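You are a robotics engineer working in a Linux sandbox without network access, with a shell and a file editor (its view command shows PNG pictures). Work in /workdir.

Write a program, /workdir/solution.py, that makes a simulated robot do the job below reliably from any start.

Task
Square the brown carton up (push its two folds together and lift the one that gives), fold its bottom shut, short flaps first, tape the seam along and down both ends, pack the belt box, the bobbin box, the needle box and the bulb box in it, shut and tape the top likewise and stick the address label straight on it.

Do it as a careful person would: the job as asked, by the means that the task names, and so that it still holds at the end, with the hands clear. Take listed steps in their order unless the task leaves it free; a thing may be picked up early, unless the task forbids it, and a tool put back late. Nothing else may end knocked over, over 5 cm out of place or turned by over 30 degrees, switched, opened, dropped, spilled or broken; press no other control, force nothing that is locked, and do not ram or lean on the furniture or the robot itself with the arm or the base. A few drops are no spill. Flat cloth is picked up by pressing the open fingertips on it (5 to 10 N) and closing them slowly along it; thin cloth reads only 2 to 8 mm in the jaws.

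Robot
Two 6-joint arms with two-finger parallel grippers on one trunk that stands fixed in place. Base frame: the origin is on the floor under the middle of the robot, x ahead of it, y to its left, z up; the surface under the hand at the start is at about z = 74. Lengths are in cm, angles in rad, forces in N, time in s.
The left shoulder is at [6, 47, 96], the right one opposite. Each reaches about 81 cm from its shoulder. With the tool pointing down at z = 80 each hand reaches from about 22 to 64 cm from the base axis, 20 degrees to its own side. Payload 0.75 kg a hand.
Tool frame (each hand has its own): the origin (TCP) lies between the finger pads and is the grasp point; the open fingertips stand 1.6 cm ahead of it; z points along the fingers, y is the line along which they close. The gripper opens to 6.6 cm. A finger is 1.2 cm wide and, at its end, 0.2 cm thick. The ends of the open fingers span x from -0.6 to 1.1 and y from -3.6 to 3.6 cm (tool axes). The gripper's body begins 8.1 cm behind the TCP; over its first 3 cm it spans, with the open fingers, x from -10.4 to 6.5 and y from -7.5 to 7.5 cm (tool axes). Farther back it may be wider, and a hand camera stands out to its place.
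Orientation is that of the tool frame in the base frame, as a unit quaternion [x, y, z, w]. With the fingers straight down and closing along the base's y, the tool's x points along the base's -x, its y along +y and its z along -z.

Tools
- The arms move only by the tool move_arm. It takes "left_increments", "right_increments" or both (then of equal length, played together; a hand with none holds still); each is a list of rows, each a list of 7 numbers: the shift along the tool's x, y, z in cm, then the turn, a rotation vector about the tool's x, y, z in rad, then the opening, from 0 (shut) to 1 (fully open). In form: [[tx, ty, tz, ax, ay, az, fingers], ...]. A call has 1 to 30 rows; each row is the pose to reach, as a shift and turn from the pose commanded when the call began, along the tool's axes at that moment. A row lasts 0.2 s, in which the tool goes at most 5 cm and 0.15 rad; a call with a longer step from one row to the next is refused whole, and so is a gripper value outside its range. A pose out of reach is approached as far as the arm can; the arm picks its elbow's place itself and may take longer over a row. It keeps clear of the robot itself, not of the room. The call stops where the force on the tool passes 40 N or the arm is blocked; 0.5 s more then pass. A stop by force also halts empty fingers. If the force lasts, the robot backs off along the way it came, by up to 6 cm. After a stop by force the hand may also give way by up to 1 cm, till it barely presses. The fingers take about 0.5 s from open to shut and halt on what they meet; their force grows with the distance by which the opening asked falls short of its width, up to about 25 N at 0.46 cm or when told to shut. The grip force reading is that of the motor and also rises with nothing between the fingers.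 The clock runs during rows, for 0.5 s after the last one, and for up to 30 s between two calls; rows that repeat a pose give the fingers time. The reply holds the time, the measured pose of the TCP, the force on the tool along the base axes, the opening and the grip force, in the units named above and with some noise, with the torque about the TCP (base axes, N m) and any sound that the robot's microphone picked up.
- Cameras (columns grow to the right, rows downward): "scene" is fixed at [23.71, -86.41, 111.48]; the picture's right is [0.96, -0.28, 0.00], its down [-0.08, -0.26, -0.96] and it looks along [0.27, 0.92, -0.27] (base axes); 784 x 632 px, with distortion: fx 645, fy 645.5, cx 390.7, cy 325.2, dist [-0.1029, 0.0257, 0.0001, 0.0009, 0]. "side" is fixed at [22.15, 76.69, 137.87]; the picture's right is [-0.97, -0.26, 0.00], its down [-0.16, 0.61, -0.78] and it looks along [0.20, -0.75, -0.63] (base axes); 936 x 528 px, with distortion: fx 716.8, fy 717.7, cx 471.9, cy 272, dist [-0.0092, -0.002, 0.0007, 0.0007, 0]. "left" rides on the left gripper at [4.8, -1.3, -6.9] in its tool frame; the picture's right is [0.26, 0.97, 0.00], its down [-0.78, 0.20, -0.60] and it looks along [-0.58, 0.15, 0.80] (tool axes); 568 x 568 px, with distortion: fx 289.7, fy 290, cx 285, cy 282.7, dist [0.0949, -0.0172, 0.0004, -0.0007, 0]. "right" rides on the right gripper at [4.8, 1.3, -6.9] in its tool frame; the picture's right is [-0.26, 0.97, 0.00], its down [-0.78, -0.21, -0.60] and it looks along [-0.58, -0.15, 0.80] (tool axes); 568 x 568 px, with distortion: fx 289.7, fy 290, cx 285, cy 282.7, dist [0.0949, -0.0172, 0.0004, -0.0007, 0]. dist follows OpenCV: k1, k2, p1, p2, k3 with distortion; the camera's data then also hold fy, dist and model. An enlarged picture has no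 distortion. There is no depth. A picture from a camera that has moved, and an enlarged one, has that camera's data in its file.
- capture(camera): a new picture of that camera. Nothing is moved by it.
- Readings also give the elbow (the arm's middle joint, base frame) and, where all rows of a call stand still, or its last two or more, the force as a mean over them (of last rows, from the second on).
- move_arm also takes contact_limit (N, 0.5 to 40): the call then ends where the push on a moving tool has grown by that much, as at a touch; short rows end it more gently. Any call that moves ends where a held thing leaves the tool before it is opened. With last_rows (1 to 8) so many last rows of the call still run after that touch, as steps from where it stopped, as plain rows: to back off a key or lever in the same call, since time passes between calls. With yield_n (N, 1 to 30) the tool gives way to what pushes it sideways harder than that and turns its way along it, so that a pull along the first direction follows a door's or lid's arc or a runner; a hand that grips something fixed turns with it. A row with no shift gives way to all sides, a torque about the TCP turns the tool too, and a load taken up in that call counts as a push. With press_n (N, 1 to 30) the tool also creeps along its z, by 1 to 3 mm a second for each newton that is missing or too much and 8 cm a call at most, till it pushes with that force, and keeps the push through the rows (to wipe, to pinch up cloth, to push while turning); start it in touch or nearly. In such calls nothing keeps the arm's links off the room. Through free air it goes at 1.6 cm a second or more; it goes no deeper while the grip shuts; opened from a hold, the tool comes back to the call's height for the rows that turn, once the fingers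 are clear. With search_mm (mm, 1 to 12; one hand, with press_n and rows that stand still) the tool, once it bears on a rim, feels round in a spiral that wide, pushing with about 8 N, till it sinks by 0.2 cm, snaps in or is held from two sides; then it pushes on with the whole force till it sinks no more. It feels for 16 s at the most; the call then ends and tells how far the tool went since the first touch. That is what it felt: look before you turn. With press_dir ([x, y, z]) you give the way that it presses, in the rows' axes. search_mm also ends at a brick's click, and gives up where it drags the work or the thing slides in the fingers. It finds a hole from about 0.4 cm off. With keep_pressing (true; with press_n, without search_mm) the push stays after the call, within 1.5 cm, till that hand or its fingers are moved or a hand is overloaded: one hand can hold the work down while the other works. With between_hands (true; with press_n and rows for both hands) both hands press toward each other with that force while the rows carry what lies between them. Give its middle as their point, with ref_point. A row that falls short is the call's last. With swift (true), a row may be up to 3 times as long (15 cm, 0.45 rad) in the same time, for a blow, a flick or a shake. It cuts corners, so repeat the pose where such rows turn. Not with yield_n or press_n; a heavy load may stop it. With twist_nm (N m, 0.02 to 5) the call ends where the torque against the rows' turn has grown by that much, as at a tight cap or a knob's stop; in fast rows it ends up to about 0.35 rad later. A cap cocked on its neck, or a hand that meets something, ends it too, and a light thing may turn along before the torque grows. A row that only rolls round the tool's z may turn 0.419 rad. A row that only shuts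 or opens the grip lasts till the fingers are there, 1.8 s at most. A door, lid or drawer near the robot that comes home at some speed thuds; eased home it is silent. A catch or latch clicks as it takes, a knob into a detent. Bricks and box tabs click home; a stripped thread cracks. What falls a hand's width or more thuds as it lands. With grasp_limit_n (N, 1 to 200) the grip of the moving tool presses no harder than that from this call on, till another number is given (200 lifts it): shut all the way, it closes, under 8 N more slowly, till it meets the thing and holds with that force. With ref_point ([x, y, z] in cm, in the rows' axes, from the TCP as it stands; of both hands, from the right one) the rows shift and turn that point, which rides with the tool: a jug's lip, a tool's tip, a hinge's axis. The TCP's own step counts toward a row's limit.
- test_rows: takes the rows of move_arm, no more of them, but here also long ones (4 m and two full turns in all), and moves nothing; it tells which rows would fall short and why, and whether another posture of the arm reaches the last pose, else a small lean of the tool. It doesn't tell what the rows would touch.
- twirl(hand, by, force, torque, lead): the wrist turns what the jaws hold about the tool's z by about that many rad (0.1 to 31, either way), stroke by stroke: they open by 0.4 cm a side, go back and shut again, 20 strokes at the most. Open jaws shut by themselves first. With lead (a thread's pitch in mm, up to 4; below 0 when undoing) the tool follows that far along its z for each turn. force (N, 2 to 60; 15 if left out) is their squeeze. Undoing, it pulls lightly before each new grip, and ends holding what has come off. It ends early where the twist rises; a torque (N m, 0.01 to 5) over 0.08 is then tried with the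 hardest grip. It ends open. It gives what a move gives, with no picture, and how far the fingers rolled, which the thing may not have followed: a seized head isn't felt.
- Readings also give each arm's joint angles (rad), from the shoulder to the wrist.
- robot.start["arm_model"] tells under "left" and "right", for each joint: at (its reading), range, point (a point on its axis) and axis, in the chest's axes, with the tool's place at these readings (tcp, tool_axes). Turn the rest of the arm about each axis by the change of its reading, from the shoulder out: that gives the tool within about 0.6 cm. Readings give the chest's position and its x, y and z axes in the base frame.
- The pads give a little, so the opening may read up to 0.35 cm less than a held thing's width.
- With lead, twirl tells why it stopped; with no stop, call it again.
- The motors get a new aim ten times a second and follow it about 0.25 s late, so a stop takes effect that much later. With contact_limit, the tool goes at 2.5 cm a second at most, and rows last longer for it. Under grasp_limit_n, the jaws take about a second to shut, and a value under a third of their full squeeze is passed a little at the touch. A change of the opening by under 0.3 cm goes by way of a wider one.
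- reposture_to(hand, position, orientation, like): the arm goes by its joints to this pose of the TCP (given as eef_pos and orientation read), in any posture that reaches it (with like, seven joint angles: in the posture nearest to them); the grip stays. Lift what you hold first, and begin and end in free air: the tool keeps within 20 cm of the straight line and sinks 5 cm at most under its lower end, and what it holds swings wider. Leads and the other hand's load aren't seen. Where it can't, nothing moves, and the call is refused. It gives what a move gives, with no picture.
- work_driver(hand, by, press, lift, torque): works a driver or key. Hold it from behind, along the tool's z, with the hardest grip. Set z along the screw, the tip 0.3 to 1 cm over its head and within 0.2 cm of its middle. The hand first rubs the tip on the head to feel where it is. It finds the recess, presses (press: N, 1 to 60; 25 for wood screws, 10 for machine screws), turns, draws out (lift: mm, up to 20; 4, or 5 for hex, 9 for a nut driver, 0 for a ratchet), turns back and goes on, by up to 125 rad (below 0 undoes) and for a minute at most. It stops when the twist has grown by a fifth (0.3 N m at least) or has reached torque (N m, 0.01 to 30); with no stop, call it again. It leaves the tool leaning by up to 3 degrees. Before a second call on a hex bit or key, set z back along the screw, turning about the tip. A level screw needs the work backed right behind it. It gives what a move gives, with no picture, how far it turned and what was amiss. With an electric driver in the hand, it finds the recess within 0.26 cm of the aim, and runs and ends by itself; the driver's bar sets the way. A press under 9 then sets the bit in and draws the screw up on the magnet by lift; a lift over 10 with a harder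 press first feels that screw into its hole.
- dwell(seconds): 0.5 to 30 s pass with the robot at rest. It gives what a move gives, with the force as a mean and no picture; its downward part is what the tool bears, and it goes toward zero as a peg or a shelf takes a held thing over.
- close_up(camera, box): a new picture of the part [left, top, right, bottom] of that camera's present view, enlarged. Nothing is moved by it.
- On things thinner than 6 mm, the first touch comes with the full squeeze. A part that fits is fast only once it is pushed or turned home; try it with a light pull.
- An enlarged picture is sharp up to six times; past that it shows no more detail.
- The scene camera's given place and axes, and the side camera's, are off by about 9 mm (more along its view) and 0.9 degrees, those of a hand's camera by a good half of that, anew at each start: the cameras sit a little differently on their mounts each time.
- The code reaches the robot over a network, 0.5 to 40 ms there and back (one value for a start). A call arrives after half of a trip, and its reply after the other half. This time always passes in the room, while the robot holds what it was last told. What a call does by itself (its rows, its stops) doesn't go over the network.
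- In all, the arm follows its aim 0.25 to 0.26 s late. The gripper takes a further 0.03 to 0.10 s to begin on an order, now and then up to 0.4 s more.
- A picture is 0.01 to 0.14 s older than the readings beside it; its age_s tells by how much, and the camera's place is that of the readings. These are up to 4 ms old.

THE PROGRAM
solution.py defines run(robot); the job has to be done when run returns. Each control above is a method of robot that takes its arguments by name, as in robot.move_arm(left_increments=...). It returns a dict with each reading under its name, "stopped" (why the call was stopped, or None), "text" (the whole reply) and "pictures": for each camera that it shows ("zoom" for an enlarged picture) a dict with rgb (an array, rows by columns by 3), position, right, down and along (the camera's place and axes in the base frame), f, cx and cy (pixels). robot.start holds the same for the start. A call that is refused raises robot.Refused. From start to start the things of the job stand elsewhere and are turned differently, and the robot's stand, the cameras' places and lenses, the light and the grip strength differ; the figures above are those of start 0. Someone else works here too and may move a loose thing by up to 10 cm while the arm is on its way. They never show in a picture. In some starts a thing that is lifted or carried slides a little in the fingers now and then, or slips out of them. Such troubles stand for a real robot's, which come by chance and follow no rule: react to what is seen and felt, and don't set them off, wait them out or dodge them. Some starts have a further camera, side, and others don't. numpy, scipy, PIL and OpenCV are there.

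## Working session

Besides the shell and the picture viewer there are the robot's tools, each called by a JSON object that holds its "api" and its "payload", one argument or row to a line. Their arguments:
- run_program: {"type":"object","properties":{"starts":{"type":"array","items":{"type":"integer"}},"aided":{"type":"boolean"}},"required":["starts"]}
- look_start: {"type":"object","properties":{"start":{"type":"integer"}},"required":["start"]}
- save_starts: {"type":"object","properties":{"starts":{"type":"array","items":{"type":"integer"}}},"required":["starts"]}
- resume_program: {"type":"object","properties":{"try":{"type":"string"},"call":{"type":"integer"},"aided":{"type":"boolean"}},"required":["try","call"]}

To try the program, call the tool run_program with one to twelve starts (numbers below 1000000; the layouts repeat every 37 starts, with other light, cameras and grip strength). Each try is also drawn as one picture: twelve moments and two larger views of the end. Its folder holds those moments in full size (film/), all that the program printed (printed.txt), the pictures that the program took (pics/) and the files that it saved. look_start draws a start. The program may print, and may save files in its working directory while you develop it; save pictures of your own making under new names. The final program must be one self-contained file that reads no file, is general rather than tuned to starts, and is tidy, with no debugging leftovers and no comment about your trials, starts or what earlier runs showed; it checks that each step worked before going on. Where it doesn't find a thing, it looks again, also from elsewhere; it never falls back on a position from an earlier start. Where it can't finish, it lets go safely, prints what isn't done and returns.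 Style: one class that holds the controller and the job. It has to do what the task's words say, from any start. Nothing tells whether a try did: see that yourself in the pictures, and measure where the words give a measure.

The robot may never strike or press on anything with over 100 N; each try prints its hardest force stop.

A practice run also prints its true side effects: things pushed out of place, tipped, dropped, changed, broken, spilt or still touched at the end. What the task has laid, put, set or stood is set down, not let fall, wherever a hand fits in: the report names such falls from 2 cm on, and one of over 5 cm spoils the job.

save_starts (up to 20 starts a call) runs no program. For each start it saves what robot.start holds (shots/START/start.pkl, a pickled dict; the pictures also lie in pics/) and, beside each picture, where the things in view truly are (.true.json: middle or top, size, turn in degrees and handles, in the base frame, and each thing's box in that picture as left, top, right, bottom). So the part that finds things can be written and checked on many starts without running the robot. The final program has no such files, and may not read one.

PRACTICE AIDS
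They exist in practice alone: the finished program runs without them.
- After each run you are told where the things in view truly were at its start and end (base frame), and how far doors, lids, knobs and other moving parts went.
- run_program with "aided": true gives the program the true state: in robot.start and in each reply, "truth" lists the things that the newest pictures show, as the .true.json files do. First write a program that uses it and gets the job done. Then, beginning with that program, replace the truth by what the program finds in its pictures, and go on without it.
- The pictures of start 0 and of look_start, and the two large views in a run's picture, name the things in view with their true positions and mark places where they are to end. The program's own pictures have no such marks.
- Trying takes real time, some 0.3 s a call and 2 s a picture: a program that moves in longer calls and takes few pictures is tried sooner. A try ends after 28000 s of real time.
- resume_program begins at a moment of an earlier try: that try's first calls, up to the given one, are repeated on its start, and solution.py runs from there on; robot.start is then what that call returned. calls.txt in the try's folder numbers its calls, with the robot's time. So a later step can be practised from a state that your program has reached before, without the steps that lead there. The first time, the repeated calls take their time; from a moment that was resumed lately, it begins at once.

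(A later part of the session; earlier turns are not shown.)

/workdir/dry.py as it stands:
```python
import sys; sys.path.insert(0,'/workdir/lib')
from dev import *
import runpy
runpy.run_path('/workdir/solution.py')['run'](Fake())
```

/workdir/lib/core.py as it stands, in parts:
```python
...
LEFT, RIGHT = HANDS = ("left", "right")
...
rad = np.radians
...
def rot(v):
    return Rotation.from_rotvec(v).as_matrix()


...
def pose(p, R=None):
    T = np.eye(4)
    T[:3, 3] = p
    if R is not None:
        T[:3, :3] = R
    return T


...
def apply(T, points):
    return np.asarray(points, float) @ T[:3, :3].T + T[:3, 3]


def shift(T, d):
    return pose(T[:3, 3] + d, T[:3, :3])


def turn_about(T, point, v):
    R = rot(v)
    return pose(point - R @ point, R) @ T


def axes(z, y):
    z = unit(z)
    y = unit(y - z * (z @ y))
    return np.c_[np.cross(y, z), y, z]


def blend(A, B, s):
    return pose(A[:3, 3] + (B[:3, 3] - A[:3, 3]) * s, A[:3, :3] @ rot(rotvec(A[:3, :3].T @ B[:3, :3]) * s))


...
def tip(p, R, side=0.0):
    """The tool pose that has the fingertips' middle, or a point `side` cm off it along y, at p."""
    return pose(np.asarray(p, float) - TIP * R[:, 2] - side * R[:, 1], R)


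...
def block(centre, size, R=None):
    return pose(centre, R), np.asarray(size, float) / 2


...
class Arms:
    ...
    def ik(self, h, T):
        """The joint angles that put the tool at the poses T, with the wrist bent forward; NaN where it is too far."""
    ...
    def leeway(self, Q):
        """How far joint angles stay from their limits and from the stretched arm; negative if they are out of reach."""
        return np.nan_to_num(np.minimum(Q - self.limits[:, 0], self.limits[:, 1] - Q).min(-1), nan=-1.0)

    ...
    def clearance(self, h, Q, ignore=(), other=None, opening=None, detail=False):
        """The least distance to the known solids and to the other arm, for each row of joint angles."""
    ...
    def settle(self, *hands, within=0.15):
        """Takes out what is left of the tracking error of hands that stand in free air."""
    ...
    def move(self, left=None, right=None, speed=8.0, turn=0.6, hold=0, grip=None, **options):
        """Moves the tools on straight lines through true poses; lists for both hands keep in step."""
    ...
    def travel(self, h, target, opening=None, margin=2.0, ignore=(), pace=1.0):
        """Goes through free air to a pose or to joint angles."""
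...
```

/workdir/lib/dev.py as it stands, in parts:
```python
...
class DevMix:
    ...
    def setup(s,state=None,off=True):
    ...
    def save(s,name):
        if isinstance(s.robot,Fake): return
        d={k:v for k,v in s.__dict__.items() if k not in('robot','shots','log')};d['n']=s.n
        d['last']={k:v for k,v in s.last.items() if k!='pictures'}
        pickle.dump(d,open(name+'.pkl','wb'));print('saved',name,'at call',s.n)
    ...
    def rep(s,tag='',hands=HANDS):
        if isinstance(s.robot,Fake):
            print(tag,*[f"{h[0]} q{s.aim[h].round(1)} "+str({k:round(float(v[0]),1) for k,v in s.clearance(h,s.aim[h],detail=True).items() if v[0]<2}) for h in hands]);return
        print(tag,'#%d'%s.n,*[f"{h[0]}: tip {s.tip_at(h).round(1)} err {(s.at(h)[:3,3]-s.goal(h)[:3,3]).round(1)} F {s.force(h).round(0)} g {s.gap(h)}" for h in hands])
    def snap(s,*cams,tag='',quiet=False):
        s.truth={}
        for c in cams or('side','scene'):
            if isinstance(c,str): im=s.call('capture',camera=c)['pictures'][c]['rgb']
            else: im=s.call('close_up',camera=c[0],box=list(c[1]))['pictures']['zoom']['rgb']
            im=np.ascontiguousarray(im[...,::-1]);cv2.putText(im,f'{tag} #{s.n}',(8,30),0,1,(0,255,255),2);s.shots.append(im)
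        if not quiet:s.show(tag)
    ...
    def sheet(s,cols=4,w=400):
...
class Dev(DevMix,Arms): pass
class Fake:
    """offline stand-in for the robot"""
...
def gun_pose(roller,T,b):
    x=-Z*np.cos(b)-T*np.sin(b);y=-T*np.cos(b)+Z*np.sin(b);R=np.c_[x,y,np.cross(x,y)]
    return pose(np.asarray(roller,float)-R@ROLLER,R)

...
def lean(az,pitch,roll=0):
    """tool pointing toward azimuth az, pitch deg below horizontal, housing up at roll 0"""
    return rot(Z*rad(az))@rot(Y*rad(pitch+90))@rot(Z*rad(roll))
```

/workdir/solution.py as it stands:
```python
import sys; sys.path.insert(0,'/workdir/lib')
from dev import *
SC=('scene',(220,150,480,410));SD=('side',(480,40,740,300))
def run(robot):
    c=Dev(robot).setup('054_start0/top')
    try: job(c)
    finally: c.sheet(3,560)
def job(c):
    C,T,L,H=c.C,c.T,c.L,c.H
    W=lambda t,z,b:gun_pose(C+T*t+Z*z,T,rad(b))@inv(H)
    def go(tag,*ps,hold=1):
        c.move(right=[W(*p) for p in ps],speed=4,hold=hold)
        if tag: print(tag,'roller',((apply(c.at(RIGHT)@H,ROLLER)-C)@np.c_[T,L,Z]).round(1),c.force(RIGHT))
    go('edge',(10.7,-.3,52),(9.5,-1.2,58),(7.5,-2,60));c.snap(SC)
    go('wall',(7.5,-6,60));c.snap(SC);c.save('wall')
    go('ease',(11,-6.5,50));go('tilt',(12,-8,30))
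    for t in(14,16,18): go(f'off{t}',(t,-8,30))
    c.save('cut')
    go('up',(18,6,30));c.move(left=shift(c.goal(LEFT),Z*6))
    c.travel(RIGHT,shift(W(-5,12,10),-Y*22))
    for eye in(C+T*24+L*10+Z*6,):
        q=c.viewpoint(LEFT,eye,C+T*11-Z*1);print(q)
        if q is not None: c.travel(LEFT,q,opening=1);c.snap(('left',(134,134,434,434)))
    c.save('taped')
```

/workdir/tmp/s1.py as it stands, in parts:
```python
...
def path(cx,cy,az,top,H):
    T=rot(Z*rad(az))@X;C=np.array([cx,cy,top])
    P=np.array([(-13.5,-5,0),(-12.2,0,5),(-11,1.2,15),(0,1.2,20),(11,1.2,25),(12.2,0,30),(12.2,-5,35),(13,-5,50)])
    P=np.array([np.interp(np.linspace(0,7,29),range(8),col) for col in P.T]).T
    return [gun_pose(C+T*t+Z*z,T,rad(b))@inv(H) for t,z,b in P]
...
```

```bash
cd /workdir; for r in 023 039 044 047 048; do echo "=== $r"; cat runs/${r}_start0/solution.py | sed -n '3,200p'; done
```

```text
=== 023
SC=('scene',(160,160,620,540));SD=('side',(440,200,620,380))
def run(robot):
    c=Ctl(robot)
    try: job(c)
    finally: c.sheet(4,400)
def frame(c):
    t=c.truth['brown carton'];yaw=rad(t['yaw']+90);u=rot([0,0,yaw])@Y;v=rot([0,0,yaw])@X
    M=np.array(t['centre']);M[2]=74.2
    return u,v,M+11*u,M-11*u,M-26*u
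def job(c):
    yaw=rad(3.3);u=rot([0,0,yaw])@Y;v=rot([0,0,yaw])@X
    B=np.array([47.1,-9.6,74.2]);A=B+22*u;C=B-15*u
    RRf=lambda a:axes(-Z*np.cos(a)+u*np.sin(a),-v);RLf=lambda a:axes(-Z*np.cos(a)-u*np.sin(a),v)
    a=rad(52);RL=axes(v*np.sin(a)-Z*np.cos(a),v)
    low=lambda p:tip(p+RL[:,1]*3.4,RL)
    E=A-u*12.5-v*12.65;E[2]=74
    RR=RRf(.45)
    c.move(left=low(E-v*1.5+Z*5),right=tip(C-u*2+Z*6,RRf(.3)),lg=1,rg=.7)
    c.move(left=low(E-v*1.5+Z*1.2),right=tip(C-u*2-Z*.1,RR),speed=6,hold=1);c.rep('down')
    lt=lambda:(c.tip_at('left')-c.at('left')[:3,1]*3.4).round(2)
    c.move(left=low(E+v*1.0+Z*1.0),speed=3,hold=1);print(lt())
    c.move(left=low(E+v*1.0-Z*.6),speed=3,hold=1);print(lt())
    pr=C+u*1.2+Z*.2+v*.1
    c.move(right=tip(pr,RR),speed=3,hold=1);c.rep('push')
    c.move(right=[tip(pr+Z*3+u*.2,RR),tip(pr+Z*6.5+u*.9,RR)],speed=3,hold=1);c.rep('lift');c.snap(SC)
    c.move(right=[tip(pr+Z*3+u*.2,RR),tip(pr,RR),tip(pr-u*2.5-Z*.2,RR)],speed=4,hold=1);c.rep('lower');c.snap(SC)
    c.move(left=[shift(c.goal['left'],Z*2.2),shift(c.goal['left'],Z*3-v*3)],speed=3);c.snap(SC,tag='unpin')
    u,v,A,B,C=frame(c);RL=RLf(.3)
    c.move(left=[shift(c.goal['left'],Z*8),tip(A+u*2+Z*10,RL),tip(A+u*2+Z*4,RL)],lg=.7)
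    c.move(left=tip(A+u*2+Z*.1,RL),right=tip(C-u*1.5-Z*.1,RR),speed=5,hold=1);c.save('loose')
    c.move(left=tip(A-u*1.0+Z*.3-v*.5,RL),right=tip(C+u*1.8+Z*.2-v*.5,RR),speed=3,hold=1);c.rep('squeeze');c.snap(SC)
    for th,d in ((12,2),(20,2.5),(30,2.5),(45,2.5),(60,2)):
        t=rad(th);p=B-u*15*np.cos(t)+Z*(15*np.sin(t)+.2)+u*d-v*d*.3
        c.move(right=tip(p,RR),speed=4,hold=1);c.rep(th);c.snap(SC)
    c.save('up')
=== 039
SC=('scene',(160,160,620,540));SD=('side',(300,100,700,400))
def run(robot):
    c=Dev(robot).setup('038_start0/pre')
    try: job(c)
    finally: c.sheet(4,400)
def job(c):
    u,v,A,B=lying(c,((46.6,-8.1),7))
    RRf=lambda a:axes(-Z*np.cos(a)+u*np.sin(a),-v)
    wall=lambda O,th,r,out:O+r*(-u*np.cos(rad(th))+Z*np.sin(rad(th)))+out*(u*np.sin(rad(th))+Z*np.cos(rad(th)))
    z=rot(Z*rad(-27))@(v*np.cos(.7)-Z*np.sin(.7));R=axes(z,np.cross(Z,z))@rot(Z*rad(30))
    E=B+u*11-v*11.0+Z*.15
    c.move(left=shift(c.goal(LEFT),u*3+Z*14),right=shift(c.goal(RIGHT),Z*7),speed=12)
    c.solids['carton']=block((A+B)/2-u*6+Z*4,[25,36,8],np.c_[v,u,Z])
    c.travel(LEFT,tip(E-v*4+Z*4,R),opening=0);c.settle(LEFT)
    c.move(left=[tip(E+Z*1.2,R),tip(E-Z*.8,R)],speed=4,hold=1);c.rep('pin',[LEFT])
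    B=B-v*3
    C=lambda th:tip(wall(B,th,15.2,0)-Z*1.8-u*.8,RRf(.3))
    c.travel(RIGHT,shift(C(33),-u*2+Z*4),opening=.7)
    c.move(right=[shift(C(33),-u*2),C(33)]);c.snap(SC,tag='in')
    c.move(right=[C(t) for t in (45,60,75)]+[tip(wall(B,90,13,0),RRf(.45))],speed=6,hold=1);c.rep(90);c.snap(SC,tag='90');c.save('p90')
    W=lambda th:tip(wall(B,th,12.5,.3),RRf(.45))
    for ths in ((105,120),(135,150),(165,)):
        c.move(right=[W(t) for t in ths],speed=6,hold=1);c.rep(ths,[RIGHT]);c.snap(SC,tag=str(ths))
    c.move(right=[W(t) for t in (150,135,120,105,90,75,60,50)],speed=8,hold=3);c.snap(SC,tag='released');c.save('rel')
    c.call('dwell',seconds=10);c.snap(SC)
=== 044
SC=('scene',(160,100,600,480));SD=('side',(350,0,750,300))
def run(robot):
    c=Dev(robot).setup('039_start0/p90')
    try: job(c)
    finally: c.sheet(4,400)
def job(c):
    u,v,A,B=lying(c,((46.6,-8.1),7));B=B-v*3
    RRf=lambda a:axes(-Z*np.cos(a)+u*np.sin(a),-v)
    wall=lambda O,th,r,out:O+r*(-u*np.cos(rad(th))+Z*np.sin(rad(th)))+out*(u*np.sin(rad(th))+Z*np.cos(rad(th)))
    W=lambda th:tip(wall(B,th,12.5,.3),RRf(.45))
    def go(*t,**k): c.move(right=[W(x) for x in t],speed=8,**k)
    go(105,120,130);c.call('dwell',seconds=20);go(120,110,95,80)
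    c.solids.pop('carton',0)
    c.move(left=shift(c.goal(LEFT),Z*3-X*1),right=shift(c.goal(RIGHT),Z*8-Y*3),speed=12)
    u,v,A,B=lying(c,((47.0,-7.7),9));M=(A+B)/2
    c.solids['carton']=block(M+Z*7.4,[25.3,22.3,15.3],np.c_[v,u,Z])
    c.solids['tray']=block([42,27,76],[30,20,4]);c.solids['gun']=block([43,-39,77],[31,13,6])
    c.travel(LEFT,tip([30,28,98],axes(-Z+X*.5-Y*.3,Y)),opening=1,margin=1);c.save('square')
    way=[Kof(M[:2]+([39,-5]-M[:2])*s,9*(1-s),90*s,.2) for s in np.linspace(0,1,10)]+[Kof((39,-5),0,90,-.5)]
    R=axes([np.sin(.26),0,np.cos(.26)],-Y);G=lambda d:tip([0,7.5,-12.65+d],R)
    c.travel(RIGHT,way[0]@G(-2),opening=.6,margin=1);c.settle(RIGHT)
    c.move(right=way[0]@G(3),speed=5);c.move(grip={RIGHT:0},hold=2)
    c.move(right=[k@G(3) for k in way[1:]],turn=.5)
    c.move(grip={RIGHT:.4},hold=1);c.move(right=shift(c.goal(RIGHT),Z*5-Y*3));c.snap('scene');c.shots=[];tr(c,'','left bottom flap','right bottom flap');c.save('stand')
    t=c.truth.get('brown carton',{'centre':[31.7,-5,0],'yaw':-90});n=rot(Z*rad(t['yaw']+90))@X;ctr=np.array(t['centre'],float)+n*7.6;ctr[2]=91.3;a=np.cross(Z,n)
    c.solids['carton']=block(ctr-Z*4.8,[15.3,22.5,25.2])
    def W(h,phi,r,out=.3):
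        s=1 if h==RIGHT else -1;f=rad(phi);m=a*s;lam=rad(np.interp(phi,[0,90,135],[45,30,12]))
        return tip(ctr-m*11+n*.5+r*(np.sin(f)*m+np.cos(f)*Z)+out*(np.sin(f)*Z-np.cos(f)*m),axes(-Z+m*np.tan(lam)+n*.15,a))
    for h in HANDS: c.travel(h,W(h,0,6.3,2),opening=0,margin=1)
    c.settle(*HANDS);c.rep('in');c.save('in')
    r=lambda f:np.interp(f,[0,90,135],[6.3,5,4])
    def go(*fs,out=.3): c.move(**{h:[W(h,f,r(f),out) for f in fs] for h in HANDS},speed=5,hold=2)
    for fs in((10,),(20,),(30,45),(60,75,90)):
        go(*fs);c.rep(fs);c.snap(SC,tag=str(fs[-1]))
    c.save('h90');c.snap(SD)
=== 047
SC=('scene',(160,100,600,480));SD=('side',(350,0,750,300))
def run(robot):
    c=Dev(robot).setup('044_start0/h90')
    try: job(c)
    finally: c.sheet(4,400)
def job(c):
    c.limits[2,0]=.4
    n=rot(Z*rad(-4))@X;ctr=np.array([40.5,-4.2,91.3]);a=np.cross(Z,n)
    def W(h,phi,r,out=.3):
        s=1 if h==RIGHT else -1;f=rad(phi);m=a*s;lam=rad(np.interp(phi,[0,90,135,155],[45,30,12,0]))
        return tip(ctr-m*11+n*np.interp(phi,[90,120],[.5,1.5])+r*(np.sin(f)*m+np.cos(f)*Z)+out*(np.sin(f)*Z-np.cos(f)*m),axes(-Z+m*np.tan(lam)+n*.2,a))
    r=lambda f:np.interp(f,[0,90,135],[6.3,5,4])
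    def go(*fs,out=.3): c.move(**{h:[W(h,f,r(f),out) for f in fs] for h in HANDS},speed=6,hold=1)
    go(105,120,135,145,155,out=0);c.rep(155);c.snap(SC,tag='155');c.call('dwell',seconds=20);go(135,120,100,75,60,out=1);c.snap(SC,tag='rel');c.save('short')
    c.move(left=shift(c.goal(LEFT),Y*14+Z*6-X*3),right=shift(c.goal(RIGHT),-Y*6+Z*6),speed=12)
    G0=tip(ctr-n*7.65+Z*5,axes(-Z+a*.4,n))
    c.travel(RIGHT,shift(G0,Z*4.5),opening=.5,margin=1);c.settle(RIGHT);c.move(right=G0);c.move(grip={RIGHT:0},hold=1)
    C=np.array([41,-8,91.3])
    way=[shift(turn_about(G0,ctr,Z*rad(64*s)),(C-ctr)*s+Z*z) for s,z in((0,.3),(.33,.3),(.66,.3),(1,.3),(1,-.3))]
    c.move(right=way);c.move(grip={RIGHT:.4},hold=1);c.move(right=shift(c.goal(RIGHT),Z*5));c.snap(SC,tag='yaw')
    t=c.truth.get('brown carton',{'centre':[37.2,-14.6,0],'yaw':-30});L=rot(Z*rad(t['yaw']+90))@X;T=np.cross(Z,L);C=np.array(t['centre'],float)+L*7.65;C[2]=91.7;print(C,T)
    c.C,c.T,c.L=C,T,L;c.solids['carton']=block(C-Z*5.1,[22.5,15.6,25.2],np.c_[T,-L,Z])
    Rr={LEFT:lean(-90,30),RIGHT:lean(90,40)}
    def W(h,phi,out=.3):
        s=1 if h==LEFT else -1;f=rad(phi);r=np.interp(phi,[0,90],[6.3,5])
        return tip(C+L*s*7.65+r*(-s*L*np.sin(f)+Z*np.cos(f))+out*(np.sin(f)*Z+np.cos(f)*L*s),Rr[h])
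    for h in HANDS:c.travel(h,W(h,0,2),opening=0,margin=1)
    c.settle(*HANDS);c.save('in')
    def go(*fs,out=.3): c.move(**{h:[W(h,f,out) for f in fs] for h in HANDS},speed=5,hold=2)
    for fs in((0,15),(30,45),(60,75,90)):
        go(*fs);c.rep(fs);c.snap(SC,tag=str(fs[-1]))
    c.snap(SD);c.call('dwell',seconds=15)
    c.move(left=tip(C-L*1.3+T*2+Z*.2,Rr[LEFT]),right=tip(C-L*5.5+Z*.3,Rr[RIGHT]),speed=4)
    c.move(left=tip(C-L*1.3+T*2-Z*.6,Rr[LEFT]),right=tip(C-L*9+Z*6,Rr[RIGHT]),hold=2);c.rep('held');c.snap(SC,SD,tag='held');c.save('held')
=== 048
SC=('scene',(160,100,600,480));SD=('side',(350,0,750,300))
def run(robot):
    c=Dev(robot).setup('047_start0/held')
    try: job(c)
    finally: c.sheet(4,400)
def job(c):
    c.C=C=np.array([41.8,-7.7,91.9]);c.T=T=rot(Z*rad(146))@X;c.L=L=np.cross(T,Z)
    G=pose([42.5,-39,76.9],rot(Z*rad(-13)));gx,gy=G[:3,0],G[:3,1]
    c.solids['gun']=block(G[:3,3],[31,13,6],G[:3,:3]);c.solids['feeder']=block([69,-27,78],[14,12,8])
    c.solids['carton']=block(C-Z*8.9,[22.5,15.6,17.8],np.c_[T,-L,Z])
    R=axes(-Z+gx*.05,-gy);p=apply(G,[-6.2,-1.9,-2.3])
    c.travel(RIGHT,tip(p-R[:,2]*8,R),opening=.8);c.settle(RIGHT)
    c.move(right=tip(p,R),hold=1);c.rep('down',[RIGHT])
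    c.move(grip={RIGHT:0},hold=4);c.rep('shut',[RIGHT]);c.save('shut')
    for z in(8,16,22):
        c.move(right=tip(p+Z*z,R),speed=5,hold=4);c.snap(('scene',(160,160,700,630)))
    c.call('dwell',seconds=5);c.snap('scene');c.rep('up',[RIGHT])
    c.save('gun')
```

```bash
cd /workdir; cat > lib/job0.py <<'E'
from dev import *
HALF=np.array([11.17,7.67]);HINGE=(4.7,5.1)
def frame(xy,az,z): return pose([*xy,z],rot(Z*rad(az)))
def flap(K,axis,sign,phi):
    """frame at the hinge's middle: x along the hinge, y out of the outer face, z toward the free edge"""
    n=np.eye(3)[axis]*sign;f=rad(phi)
    return K@pose(n*HALF[axis]+Z*HINGE[axis],axes(Z*np.cos(f)-n*np.sin(f),n*np.cos(f)+Z*np.sin(f)))
def parts(K,short=0,long=0):
    o={}
    for axis in(0,1):
        for sign in(-1,1):
            F=flap(K,axis,sign,0);w=2*HALF[1-axis]
            o[f'carton wall {axis}{sign}']=block(apply(F,[0,0,-5]),[w,.35,10],F[:3,:3])
            F=flap(K,axis,sign,(short,long)[axis])
            o[f'carton flap {axis}{sign}']=block(apply(F,[0,0,3.75]),[w,.35,7.5],F[:3,:3])
    return o
def drop(c,prefix):
    for k in[k for k in c.solids if k.startswith(prefix)]: del c.solids[k]
def true_carton(c,default):
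    t=c.truth
    if 'brown carton' not in t: return default
    yaw=t['brown carton']['yaw'];n=rot(Z*rad(yaw+90))@X;p=np.array(t['brown carton']['centre'],float)
    ins=t.get('brown carton inside')
    if ins: ctr=np.array([*ins['top'][:2],p[2]])
    else: ctr=p+n*7.67*np.sign(n@(default[:3,3]-p))
    return pose(ctr,rot(Z*rad(yaw%180 if yaw%180>60 else yaw%180+180)))
def worst(c,h,poses,**k):
    Q=c.ik(h,np.array(poses));lee=c.leeway(Q)
    if lee.min()<=0: return f'{h} UNREACHABLE {lee.round(2)}'
    return f'{h} lee {lee.min():.2f} '+str({k:round(float(v.min()),1) for k,v in c.clearance(h,Q,detail=True,**k).items() if v.min()<2})
E
cat > solution.py <<'E'
import sys; sys.path.insert(0,'/workdir/lib')
from job0 import *
SC=('scene',(160,100,700,600));SD=('side',(350,0,750,300))
def run(robot):
    c=Dev(robot).setup('057_start0/taped')
    try: job(c)
    finally: c.sheet(4,400)
def job(c):
    c.travel(LEFT,tip([42,25,100],lean(-70,60)),opening=1)
    G=pose([42.5,-39,76.9],rot(Z*rad(-13)));gx,gy=G[:3,0],G[:3,1]
    R=axes(-Z+gx*.05,-gy);P=tip(apply(G,[-6.2,-1.9,-2.3]),R)
    head=apply(G,[15,-5.3,-2.9])
    def arc(a,up=0): return pose(turn_about(P,head,gy*rad(a))[:3,3]+Z*up,R)
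    c.travel(RIGHT,arc(46,3),pace=.6,margin=1);c.settle(RIGHT);c.snap(SC,tag='over')
    c.move(right=[arc(a) for a in(46,35,25)],speed=5);c.snap(SC,tag='25')
    c.move(right=[arc(a) for a in(15,7,0)],speed=5,hold=1);c.snap(SC,tag='down');c.rep('',[RIGHT])
    c.move(grip={RIGHT:.8},hold=2);c.load[RIGHT]=np.zeros((0,4));c.move(right=shift(P,Z*10));c.snap(SC,tag='up')
    c.solids['gun']=block(G[:3,3],[31,13,6],G[:3,:3]);c.save('back')
    K0=frame((41.8,-7.5),147,86.6);K1=frame((38,-4),180,95);K2=frame((39,-3),160,79.3)
    def hands(K,delta,press):
        o={}
        for h,s in((LEFT,-1),(RIGHT,1)):
            R=axes(-s*Y*np.cos(rad(delta))-Z*np.sin(rad(delta)),X*s*ROLL)
            o[h]=K@tip(s*Y*(7.85-press),R)
        return o
    ROLL=1
    for ROLL in(1,-1):
      for sense in(1,-1):
        way=[(shift(K0,Z*z),35) for z in(0,2)]+[(blend(shift(K0,Z*2),K1,s),35) for s in(.5,1)]
        way+=[(K1@pose([0,0,0],rot(Y*sense*rad(a))),35*np.cos(rad(a))) for a in range(15,181,15)]
        F=pose([0,0,0],rot(Y*np.pi))
        way+=[(blend(K1,shift(K2,Z*3),s)@F,-35) for s in(.5,1)]+[(K2@F,-35)]
        print(ROLL,sense,[worst(c,h,[hands(k,d,0)[h] for k,d in way],ignore=('carton','arm')) for h in HANDS])
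        for h in HANDS: print(c.ik(h,np.array([hands(k,d,0)[h] for k,d in way]))[:,3:].T.round(1))
E
python dry.py
```

```text
 r q[ 0.3  0.3  2.3 -0.1  0.5 -2.6] {'table': -10.4}
1 1 ['left UNREACHABLE [-0.04 -0.02  0.49  0.55  0.37  0.16  0.07  0.42  0.66  0.59  0.55  0.55  0.58  0.65  0.73  0.55  0.58  0.34  0.27]', "right lee 0.04 {'gun': 1.0}"]
[[ 1.   1.   1.1  1.2  1.4  1.9  2.3  2.4  2.3  2.1  1.8  1.6  1.4  1.3  1.2  1.2  1.2  1.2  1.2]
 [ 1.5  1.5  1.1  0.8  0.6  0.5  0.7  0.9  1.1  1.2  1.3  1.3  1.2  1.1  0.9  0.8  0.9  1.1  1. ]
 [-1.7 -1.6 -1.8 -1.7 -2.1 -2.8  2.9  2.5  2.3  2.1  2.   1.9  1.8  1.8  1.6  1.4  1.2  1.1  1. ]]
[[ 2.5  2.4  1.6  1.2  1.4  1.8  2.1  2.2  2.1  1.9  1.7  1.5  1.4  1.3  1.2  1.2  1.6  2.3  2.4]
 [ 0.4  0.4  0.6  0.9  0.7  0.7  0.8  1.   1.2  1.4  1.4  1.4  1.3  1.2  1.1  0.9  0.6  0.6  0.6]
 [-2.7 -2.6 -2.1 -1.9 -2.3 -2.8  2.9  2.5  2.3  2.1  2.   1.9  1.7  1.6  1.5  1.3  0.9  0.4  0.3]]
1 -1 ['left UNREACHABLE [-0.04 -0.02  0.49  0.55  0.73  0.65  0.58  0.55  0.55  0.59  0.66  0.6   0.46  0.31  0.37  0.55  0.58  0.34  0.27]', "right lee 0.18 {'gun': 1.0}"]
[[ 1.   1.   1.1  1.2  1.2  1.3  1.4  1.6  1.8  2.1  2.3  2.4  2.3  1.9  1.4  1.2  1.2  1.2  1.2]
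 [ 1.5  1.5  1.1  0.8  0.9  1.1  1.2  1.3  1.3  1.2  1.1  0.9  0.7  0.5  0.6  0.8  0.9  1.1  1. ]
 [-1.7 -1.6 -1.8 -1.7 -1.5 -1.4 -1.3 -1.2 -1.1 -1.  -0.8 -0.6 -0.3  0.4  1.   1.4  1.2  1.1  1. ]]
[[ 2.5  2.4  1.6  1.2  1.2  1.3  1.4  1.5  1.7  1.9  2.1  2.2  2.1  1.8  1.4  1.2  1.6  2.3  2.4]
 [ 0.4  0.4  0.6  0.9  1.1  1.2  1.3  1.4  1.4  1.4  1.2  1.   0.8  0.7  0.7  0.9  0.6  0.6  0.6]
 [-2.7 -2.6 -2.1 -1.9 -1.7 -1.5 -1.4 -1.3 -1.2 -1.  -0.9 -0.6 -0.2  0.3  0.9  1.3  0.9  0.4  0.3]]
-1 1 ['left UNREACHABLE [-0.04 -0.02  0.49  0.55  0.37  0.31  0.46  0.6   0.66  0.59  0.55  0.55  0.58  0.65  0.73  0.55  0.58  0.34  0.27]', 'right lee 0.15 {}']
[[ 1.   1.   1.1  1.2  1.4  1.9  2.3  2.4  2.3  2.1  1.8  1.6  1.4  1.3  1.2  1.2  1.2  1.2  1.2]
 [ 1.5  1.5  1.1  0.8  0.6  0.5  0.7  0.9  1.1  1.2  1.3  1.3  1.2  1.1  0.9  0.8  0.9  1.1  1. ]
 [ 1.5  1.5  1.4  1.4  1.   0.4 -0.3 -0.6 -0.8 -1.  -1.1 -1.2 -1.3 -1.4 -1.5 -1.7 -1.9 -2.1 -2.1]]
[[ 2.5  2.4  1.6  1.2  1.4  1.8  2.1  2.2  2.1  1.9  1.7  1.5  1.4  1.3  1.2  1.2  1.6  2.3  2.4]
 [ 0.4  0.4  0.6  0.9  0.7  0.7  0.8  1.   1.2  1.4  1.4  1.4  1.3  1.2  1.1  0.9  0.6  0.6  0.6]
 [ 0.4  0.5  1.1  1.3  0.9  0.3 -0.2 -0.6 -0.9 -1.  -1.2 -1.3 -1.4 -1.5 -1.7 -1.9 -2.2 -2.7 -2.8]]
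-1 -1 ['left UNREACHABLE [-0.04 -0.02  0.49  0.55  0.73  0.65  0.58  0.55  0.55  0.59  0.66  0.42  0.07  0.16  0.37  0.55  0.58  0.34  0.27]', 'right lee 0.04 {}']
[[ 1.   1.   1.1  1.2  1.2  1.3  1.4  1.6  1.8  2.1  2.3  2.4  2.3  1.9  1.4  1.2  1.2  1.2  1.2]
 [ 1.5  1.5  1.1  0.8  0.9  1.1  1.2  1.3  1.3  1.2  1.1  0.9  0.7  0.5  0.6  0.8  0.9  1.1  1. ]
 [ 1.5  1.5  1.4  1.4  1.6  1.8  1.8  1.9  2.   2.1  2.3  2.5  2.9 -2.8 -2.1 -1.7 -1.9 -2.1 -2.1]]
[[ 2.5  2.4  1.6  1.2  1.2  1.3  1.4  1.5  1.7  1.9  2.1  2.2  2.1  1.8  1.4  1.2  1.6  2.3  2.4]
 [ 0.4  0.4  0.6  0.9  1.1  1.2  1.3  1.4  1.4  1.4  1.2  1.   0.8  0.7  0.7  0.9  0.6  0.6  0.6]
 [ 0.4  0.5  1.1  1.3  1.5  1.6  1.7  1.9  2.   2.1  2.3  2.5  2.9 -2.8 -2.3 -1.9 -2.2 -2.7 -2.8]]
```

```bash
cd /workdir; python - <<'E'
s=open('solution.py').read()
i=s.index("    ROLL=1\n")
s=s[:i]+'''    ROLL=-1
    F=pose([0,0,0],rot(Y*np.pi))
    def go(way,press=2.5,**k):
        ok=c.move(**{h:[hands(K,d,press)[h] for K,d in way] for h in HANDS},**k);c.rep(ok)
    drop(c,'carton');c.solids['carton']=block(apply(K0,[0,0,-3.7]),[22.7,15.7,18],K0[:3,:3])
    for h in HANDS: c.travel(h,hands(K0,48,-2)[h],opening=1,margin=1.5)
    c.settle(*HANDS);c.snap(SC,tag='in');c.save('in')
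    go([(K0,48)],speed=4,hold=1)
    go([(shift(K0,Z*3),48)],speed=6);c.snap(SC,tag='lift')
    go([(blend(shift(K0,Z*3),K1,s),48-13*s) for s in(.5,1)]);c.snap(SC,tag='mid')
    for aa in((15,30,45),(60,75,90),(105,120,135),(150,165,180)):
        go([(K1@pose([0,0,0],rot(Y*rad(a))),35*np.cos(rad(a))) for a in aa]);c.snap(SC,tag=str(aa[-1]))
    go([(blend(K1,shift(K2,Z*3),s)@F,-35-13*s) for s in(.5,1)]);c.snap(SC,tag='low');print(c.truth.get('brown carton'))
    go([(shift(K2,-Z*.3)@F,-48)],speed=4,hold=1);go([(K2@F,-48)],press=-2);c.snap(SC,tag='set');c.save('set')
'''
open('solution.py','w').write(s)
E
python dry.py
```

```text
 r q[ 0.3  0.3  2.3 -0.1  0.5 -2.6] {'table': -10.4}Traceback (most recent call last):
  File "/workdir/dry.py", line 4, in <module>
    runpy.run_path('/workdir/solution.py')['run'](Fake())
    ~~~~~~~~~~~~~~~~~~~~~~~~~~~~~~~~~~~~~~~~~~~~~^^^^^^^^
  File "/workdir/solution.py", line 6, in run
    try: job(c)
         ~~~^^^
  File "/workdir/solution.py", line 31, in job
    for h in HANDS: c.travel(h,hands(K0,48,-2)[h],opening=1,margin=1.5)
                    ~~~~~~~~^^^^^^^^^^^^^^^^^^^^^^^^^^^^^^^^^^^^^^^^^^^
  File "/workdir/lib/core.py", line 353, in travel
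    raise Stuck(f"a pose is out of the {h} hand's reach")
core.Stuck: a pose is out of the left hand's reach
```

```bash
cd /workdir; sed -i 's/o\[h\]=K@tip(s\*Y\*(7.85-press),R)/o[h]=K@tip(s*Y*(7.85-press)+X*2.5,R)/' solution.py; python dry.py
```

```text
 r q[ 0.3  0.3  2.3 -0.1  0.5 -2.6] {'table': -10.4}Traceback (most recent call last):
  File "/workdir/dry.py", line 4, in <module>
    runpy.run_path('/workdir/solution.py')['run'](Fake())
    ~~~~~~~~~~~~~~~~~~~~~~~~~~~~~~~~~~~~~~~~~~~~~^^^^^^^^
  File "/workdir/solution.py", line 6, in run
    try: job(c)
         ~~~^^^
  File "/workdir/solution.py", line 31, in job
    for h in HANDS: c.travel(h,hands(K0,48,-2)[h],opening=1,margin=1.5)
                    ~~~~~~~~^^^^^^^^^^^^^^^^^^^^^^^^^^^^^^^^^^^^^^^^^^^
  File "/workdir/lib/core.py", line 353, in travel
    raise Stuck(f"a pose is out of the {h} hand's reach")
core.Stuck: a pose is out of the right hand's reach
```

```bash
cd /workdir; cat > an6.py <<'E'
import sys; sys.path.insert(0,'/workdir/lib')
from job0 import *
c=Dev(Fake()).setup('057_start0/taped');H=c.H
c.solids={k:v for k,v in c.solids.items() if k in('table','platform')}
path=[(-16,-6,0),(-9,-6,0),(-9,0,3),(-6,0,15),(0,0,25),(10,0,45),(9.5,-1.2,58),(7.5,-2,60),(7.5,-6,60),(11,-6.5,50),(12,-7,30),(18,-6,30),(18,5,30)]
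print(inv(H))
for top in(91.9,84.6):
  for x in(36,39,42,45):
    print('top',top,'x',x)
    for y in(3,-1,-5,-9,-13):
        row=[]
        for az in(140,150,160,170,180):
            C=np.array([x,y,top]);T=rot(Z*rad(az))@X
            P=np.array([gun_pose(C+T*t+Z*z,T,rad(b))@inv(H) for t,z,b in path]);Q=c.ik(RIGHT,P);lee=c.leeway(Q)
            if lee.min()<=0: row.append(f'   X{lee.argmin():<2}       ');continue
            d=c.clearance(RIGHT,Q,ignore=('arm','table'));j=np.argmin(np.minimum(Q-c.limits[:,0],c.limits[:,1]-Q)[lee.argmin()])
            row.append(f'{lee.min():.2f}@{lee.argmin():<2}q{j} {d.min():4.1f}')
        print('  y',f'{y:3}',' | '.join(row))
E
python an6.py
```

```text
[[ 0.66 -0.01  0.75 -7.2 ]
 [-0.01 -1.   -0.01 -2.45]
 [ 0.75  0.   -0.66 -1.42]
 [ 0.    0.    0.    1.  ]]
top 91.9 x 36
  y   3    X5         |    X5         |    X0         |    X0         |    X0        
  y  -1    X5         |    X12        | 0.34@0 q2  0.7 |    X0         |    X0        
  y  -5    X6         | 0.21@12q2  1.0 | 0.53@0 q2  0.7 | 0.09@0 q2  0.7 |    X0        
  y  -9    X12        | 0.58@12q4  1.0 | 0.61@4 q4  0.7 | 0.36@0 q2  0.7 |    X0        
  y -13 0.44@12q2  2.0 | 0.62@12q4  1.0 | 0.58@4 q4  0.7 | 0.49@10q4  0.7 | 0.12@0 q2  0.7
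top 91.9 x 39
  y   3    X5         |    X5         |    X0         |    X0         |    X0        
  y  -1    X5         |    X12        |    X0         |    X0         |    X0        
  y  -5    X12        | 0.24@12q2  3.1 | 0.27@0 q2  2.2 |    X0         |    X0        
  y  -9    X12        | 0.59@12q2  3.1 | 0.45@0 q2  2.2 |    X0         |    X0        
  y -13 0.45@12q2  4.6 | 0.65@4 q4  3.1 | 0.56@4 q4  2.2 | 0.22@0 q2  1.8 |    X0        
top 91.9 x 42
  y   3    X4         |    X0         |    X0         |    X0         |    X0        
  y  -1    X5         |    X12        |    X0         |    X0         |    X0        
  y  -5    X12        | 0.24@12q2  5.9 |    X0         |    X0         |    X0        
  y  -9    X12        | 0.54@0 q2  5.9 | 0.11@0 q2  4.9 |    X0         |    X0        
  y -13 0.44@12q2  7.4 | 0.62@4 q4  5.9 | 0.31@0 q2  4.9 |    X0         |    X0        
top 91.9 x 45
  y   3    X2         |    X0         |    X0         |    X0         |    X0        
  y  -1    X5         |    X0         |    X0         |    X0         |    X0        
  y  -5    X12        |    X0         |    X0         |    X0         |    X0        
  y  -9    X12        | 0.27@0 q2  8.8 |    X0         |    X0         |    X0        
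  y -13 0.42@12q2 10.4 | 0.41@0 q2  8.8 |    X0         |    X0         |    X0        
top 84.6 x 36
  y   3    X5         |    X6         | 0.32@8 q1 -2.1 |    X0         |    X0        
  y  -1    X5         | 0.23@8 q1 -0.8 | 0.45@8 q1 -2.1 | 0.23@0 q2 -2.9 |    X0        
  y  -5    X12        | 0.37@8 q1 -0.8 | 0.43@4 q4 -2.1 | 0.33@4 q4 -2.9 |    X0        
  y  -9 0.30@8 q1  1.0 | 0.43@3 q4 -0.8 | 0.38@4 q4 -2.1 | 0.30@4 q4 -2.9 | 0.16@10q4 -3.2
  y -13 0.37@1 q4  1.0 | 0.41@3 q4 -0.8 | 0.35@4 q4 -2.1 | 0.28@4 q4 -2.9 | 0.15@10q4 -3.2
top 84.6 x 39
  y   3    X5         |    X12        | 0.07@0 q2  0.9 |    X0         |    X0        
  y  -1    X5         | 0.24@8 q1  2.2 | 0.37@0 q1  0.9 |    X0         |    X0        
  y  -5    X12        | 0.38@8 q1  2.2 | 0.41@4 q4  0.9 | 0.15@0 q2  0.1 |    X0        
  y  -9 0.30@8 q1  3.4 | 0.45@3 q4  2.2 | 0.36@4 q4  0.9 | 0.27@10q4  0.1 |    X0        
  y -13 0.41@1 q4  3.4 | 0.42@3 q4  2.2 | 0.32@4 q4  0.9 | 0.25@10q4  0.1 | 0.05@10q4 -0.2
top 84.6 x 42
  y   3    X5         |    X12        |    X0         |    X0         |    X0        
  y  -1    X5         | 0.25@8 q1  3.9 |    X0         |    X0         |    X0        
  y  -5    X12        | 0.39@8 q1  3.9 | 0.31@0 q2  3.3 |    X0         |    X0        
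  y  -9 0.31@8 q1  3.9 | 0.46@4 q4  3.9 | 0.35@4 q4  3.3 |    X0         |    X0        
  y -13 0.43@8 q1  3.9 | 0.41@4 q4  3.9 | 0.31@4 q4  3.3 | 0.17@10q4  2.7 |    X0        
top 84.6 x 45
  y   3    X5         |    X0         |    X0         |    X0         |    X0        
  y  -1    X5         | 0.23@0 q2  3.9 |    X0         |    X0         |    X0        
  y  -5    X12        | 0.39@8 q1  3.9 |    X0         |    X0         |    X0        
  y  -9 0.30@8 q1  3.9 | 0.45@4 q4  3.9 | 0.14@0 q2  3.9 |    X0         |    X0        
  y -13 0.43@8 q1  3.9 | 0.39@4 q4  3.9 | 0.30@10q4  3.9 |    X0         |    X0        
```

```bash
cd /workdir
python - <<'E'
s=open('solution.py').read()
i=s.index("    K0=frame")
s=s[:i]+'''    K0=frame((41.8,-7.5),147,86.6);K1=frame((38,-2),180,95);K2=frame((36,1),180,79.3)
    F=pose([0,0,0],rot(Y*np.pi))
    def hands(K,delta,press):
        o={}
        for h,s,d in zip(HANDS,(-1,1),np.broadcast_to(delta,2)):
            R=axes(-s*Y*np.cos(rad(d))-Z*np.sin(rad(d)),-X*s)
            o[h]=K@tip(s*Y*(7.85-press)+X*1.5-Z*1,R)
        return o
    def go(way,press=2.5,**k):
        ok=c.move(**{h:[hands(K,d,press)[h] for K,d in way] for h in HANDS},**k);c.rep(ok)
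    drop(c,'carton');c.solids['carton']=block(apply(K0,[0,0,-3.7]),[22.7,15.7,18],K0[:3,:3])
    D=np.array([42,63])
    for h in HANDS: c.travel(h,hands(K0,D,-1.5)[h],opening=1,margin=1.5)
    c.settle(*HANDS);c.snap(SC,tag='in');c.save('in')
    go([(K0,D)],speed=4,hold=1)
    go([(shift(K0,Z*3),D)],speed=6);c.snap(SC,tag='lift')
    go([(blend(shift(K0,Z*3),K1,s),D+(35-D)*s*s) for s in(.33,.67,1)]);c.snap(SC,tag='mid')
    for aa in((15,30,45),(60,75,90),(105,120,135),(150,165,180)):
        go([(K1@pose([0,0,0],rot(Y*rad(a))),35*np.cos(rad(a))) for a in aa]);c.snap(SC,tag=str(aa[-1]))
    go([(blend(K1,shift(K2,Z*3),s)@F,-35) for s in(.5,1)]);c.snap(SC,tag='low');print(c.truth.get('brown carton'))
    go([(shift(K2,-Z*.3)@F,-35)],speed=4,hold=1);go([(K2@F,-35)],press=-2);c.snap(SC,tag='set');c.save('set')
'''
open('solution.py','w').write(s)
E
python dry.py
```

```text
 r q[ 0.3  0.3  2.3 -0.1  0.5 -2.6] {'table': -10.4}
True l q[0.7 1.  0.7 0.9 1.4 1.5] {'carton': -2.9} r q[0.8 0.3 1.9 0.2 0.5 2.8] {'carton': -3.0}
True l q[0.7 1.  0.7 0.8 1.4 1.5] {'carton': -2.9} r q[0.8 0.2 1.9 0.2 0.5 2.8] {'carton': -3.0}
True l q[0.7 0.3 1.8 1.3 0.7 1.4] {'carton': 1.7} r q[0.6 0.2 1.9 1.3 0.8 1.3] {'carton': 1.6}
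True l q[ 0.8  0.3  2.1  2.3  0.7 -0.3] {'carton': -0.2} r q[ 0.7  0.3  2.2  2.3  0.8 -0.3] {'carton': -1.8}
True l q[ 0.6  0.6  1.9  2.1  1.2 -1. ] {'carton': -0.6} r q[ 0.5  0.6  2.   2.   1.3 -1. ] {'carton': -3.5}
True l q[ 0.5  0.6  1.6  1.4  1.2 -1.3] {'carton': 1.4} r q[ 0.5  0.5  1.7  1.4  1.3 -1.3] {'carton': -1.3}
True l q[ 0.7  0.3  1.7  1.2  0.8 -1.7] {} r q[ 0.6  0.3  1.8  1.2  0.8 -1.8] {}
True l q[ 0.6  0.5  1.9  1.6  0.7 -2.3] {} r q[ 0.7  0.5  1.9  1.6  0.7 -2.2] {'carton': -7.8}
None
True l q[ 0.6  0.6  1.9  1.7  0.7 -2.4] {'tray': 1.7} r q[ 0.7  0.6  1.9  1.7  0.7 -2.3] {'carton': -7.2}
True l q[ 0.5  0.6  2.   1.7  0.8 -2.5] {'tray': 2.0} r q[ 0.6  0.6  2.   1.7  0.8 -2.4] {'carton': -6.6}
```

{"api": "resume_program", "payload": {
  "try": "057_start0",
  "call": 150,
  "aided": true
}}

```text
start 0: the program ran to its end; ended at 332 s after 38 calls; force stops 0; side effects: none; picture: runs/058_start0/film.png
truly, at the start (base frame, cm): brown carton middle [46.5, 1.4, 74.2], turned -87.0 degrees; belt box middle [52.2, 27.6, 75.9], turned -84.0 degrees; brown carton inside top [42.0, 1.1, 81.8], turned -87.0 degrees; bobbin box middle [43.8, 26.5, 75.8], turned -89.0 degrees; needle box middle [33.5, 30.6, 75.6], turned 2.0 degrees; bulb box middle [34.1, 22.1, 76.1], turned 7.0 degrees; address label middle [67.2, -27.2, 81.5], turned -101.0 degrees; brown carton back bottom flap middle [38.5, -14.1, 75.1], turned to 0.0 degrees (shut 90.0, open 0.0); brown carton right bottom flap middle [39.0, -17.6, 74.4], turned to -0.0 degrees (shut 90.0, open 0.0); brown carton back wall middle [47.3, -13.6, 75.1], turned to 178.0 degrees (shut 90.0, open 0.0); brown carton front bottom flap middle [37.6, 0.9, 74.2], turned to 0.0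 degrees (shut 90.0, open 0.0); brown carton right wall middle [47.5, -17.1, 74.4], turned to 2.0 degrees (shut 90.0, open 0.0); brown carton left bottom flap middle [37.8, 4.4, 74.8], turned to 0.0 degrees (shut 90.0, open 0.0); order tray middle [42.3, 26.9, 74.6], turned -86.0 degrees; brown carton left wall middle [46.3, 4.9, 74.8], turned to 2.0 degrees (shut 90.0, open 0.0); brown carton back top flap middle [56.2, -13.1, 75.1], turned to 0.0 degrees (shut 90.0, open 0.0)
truly, at the end (base frame, cm): brown carton middle [35.3, -6.5, 79.3], turned -180.0 degrees; belt box middle [52.2, 27.6, 75.9], turned -84.0 degrees; brown carton inside top [35.3, 1.2, 74.8], turned -180.0 degrees; bobbin box middle [43.8, 26.5, 75.8], turned -89.0 degrees; needle box middle [33.5, 30.6, 75.6], turned 2.0 degrees; bulb box middle [34.1, 22.1, 76.1], turned 7.0 degrees; address label middle [67.2, -27.2, 81.5], turned -101.0 degrees; brown carton back wall middle [34.6, 8.9, 79.2], turned to 92.4 degrees (shut 90.0, open 0.0); brown carton back top flap middle [34.6, 8.8, 88.1], turned to 1.1 degrees (shut 90.0, open 0.0); brown carton front top flap middle [35.3, -6.5, 88.2], turned to -0.5 degrees (shut 90.0, open 0.0); brown carton front bottom flap middle [35.3, -2.7, 74.2], turned to 89.7 degrees (shut 90.0, open 0.0); brown carton back bottom flap middle [34.6, 5.0, 74.2], turned to 90.1 degrees (shut 90.0, open 0.0); brown carton left bottom flap middle [42.3, 1.0, 74.7], turned to 90.6 degrees (shut 90.0, open 0.0); brown carton left wall middle [46.1, 1.3, 79.3], turned to 87.6 degrees (shut 90.0, open 0.0); brown carton left top flap middle [46.1, 1.3, 87.8], turned to 0.0 degrees (shut 90.0, open 0.0); order tray middle [42.3, 26.9, 74.6], turned -86.0 degrees
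truly, parts that move: brown carton back bottom flap turns from 90 (shut) to 0 (open) degrees: 0 at the start, 0 to 90.3 on the way, 90.1 at the end; brown carton right bottom flap turns from 90 (shut) to 0 (open) degrees: -0 at the start, -0 to 90 on the way, 89.8 at the end; brown carton back wall turns from 90 (shut) to 0 (open) degrees: 178 at the start, 92.4 to 178 on the way, 92.4 at the end; brown carton front bottom flap turns from 90 (shut) to 0 (open) degrees: 0 at the start, 0 to 89.8 on the way, 89.7 at the end; brown carton right wall turns from 90 (shut) to 0 (open) degrees: 2 at the start, 2 to 87.6 on the way, 87.5 at the end; brown carton left bottom flap turns from 90 (shut) to 0 (open) degrees: 0 at the start, 0 to 93.8 on the way, 90.6 at the end; brown carton left wall turns from 90 (shut) to 0 (open) degrees: 2 at the start, 2 to 87.6 on the way, 87.6 at the end; brown carton back top flap turns from 90 (shut) to 0 (open) degrees: 0 at the start, 0 to 3.6 on the way, 1.1 at the end
-13.8, 86.6]y-33.0t90 bbf:90.3 fbf:89.7 ftf:0.9 lbf:93.8 lw:87.5 rbf:90
saved in at call 170
True #171 l: tip [47.6  1.4 85.9] err [4.1 3.6 0.4] F [ 5. 15.  4.] g 6.61 r: tip [ 37.2 -13.1  84.2] err [-0.4 -1.9 -1.3] F [-16. -23.   1.] g 6.57
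True #172 l: tip [47.6  1.6 88. ] err [ 4.1  3.8 -0.5] F [ 6. 12. -4.] g 6.54 r: tip [ 37.2 -12.8  86.8] err [-0.4 -1.5 -1.7] F [ -6. -12.  -9.] g 6.57
   T lift carton[40.2, -12.9, 86.9]y-32.0t84 bbf:90.2 btf:1.2 fbf:89.7 lbf:93.7 lw:87.5 rbf:89.9
True #174 l: tip [40.2  7.1 93.2] err [ 3.5  3.7 -0.8] F [14. 15. -1.] g 6.5 r: tip [ 38.4 -10.2  92.7] err [ 1.8 -2.8 -1.2] F [ -0. -19.   4.] g 6.57
   T mid carton[41.1, -9.1, 90.5]y2.0t86 bbf:90.2 btf:1.2 fbf:89.7 lbf:93.7 lw:87.5 rbf:89.9
True #176 l: tip [41.   7.  92.3] err [ 3.2  3.6 -0.9] F [ 3. 16.  5.] g 6.54 r: tip [ 39.7 -10.   92.1] err [ 2.  -2.6 -1.1] F [  1. -17.   5.] g 6.61
   T 45 carton[43.0, -9.0, 91.2]y1.0t90 bbf:90.2 btf:1.2 fbf:89.7 lbf:93.6 lw:87.5 rbf:89.9
True #178 l: tip [42.9  6.5 94.1] err [3.7 3.1 0.6] F [-8. 20.  5.] g 6.57 r: tip [41.4 -9.9 93.2] err [ 2.3 -2.6 -0.3] F [ -8. -21.   3.] g 6.54
   T 90 carton[44.0, -9.4, 94.5]y-1.0t91 bbf:90.2 btf:1.2 fbf:89.7 lbf:93.4 lw:87.5 rbf:89.9
True #180 l: tip [42.9  6.2 94.6] err [3.  2.9 0. ] F [ 0. 18. -4.] g 6.57 r: tip [ 42.3 -10.5  93.5] err [ 2.4 -3.1 -1.1] F [  2. -18.  -9.] g 6.54
   T 135 carton[42.9, -9.7, 95.8]y173.0t90 bbf:90.2 btf:1.2 fbf:89.7 lbf:92.4 lw:87.6 rbf:89.9
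True #182 l: tip [41.8  5.9 95.4] err [ 2.2  2.5 -0.6] F [10.  8. -1.] g 6.57 r: tip [ 42.3 -10.8  94.8] err [ 2.7 -3.4 -1.2] F [ 13. -11.  -2.] g 6.54
   T 180 carton[40.9, -10.0, 96.3]y179.0t89 bbf:90.2 btf:1.2 fbf:89.7 lbf:91.4 lw:87.6 rbf:89.9
True #184 l: tip [39.4  9.  82.8] err [ 1.8  2.6 -0.4] F [ 2. 16.  4.] g 6.57 r: tip [40.2 -7.4 82.5] err [ 2.6 -3.1 -0.8] F [  1. -20.   6.] g 6.57
   T low carton[38.4, -6.9, 84.2]y179.0t90 bbf:90.1 btf:1.2 fbf:89.7 lbf:91.2 lw:87.6 rbf:89.8
{'name': 'brown carton', 'centre': [38.4, -6.9, 84.2], 'size': [22.0, 10.1, 0.4], 'yaw': 179.0, 'tilt': 90, 'foot_top_z': [74.0, 94.4]}
True #186 l: tip [39.4  9.2 79.5] err [ 1.8  2.8 -0.5] F [-7. 21.  7.] g 6.57 r: tip [40.2 -7.3 79.2] err [ 2.6 -2.9 -0.8] F [ -4. -23.   7.] g 6.54
True #187 l: tip [37.8 11.2 80.7] err [0.3 0.3 0.4] F [ 6. -5. -7.] g 6.57 r: tip [37.5 -8.7 80.2] err [ 0.   0.1 -0.1] F [ 6.  5. -7.] g 6.57
   T set carton[35.3, -6.5, 79.3]y-180.0t90 bbf:90.1 btf:1.1 fbf:89.7 lbf:90.6 lw:87.6 rbf:89.8
saved set at call 188
```

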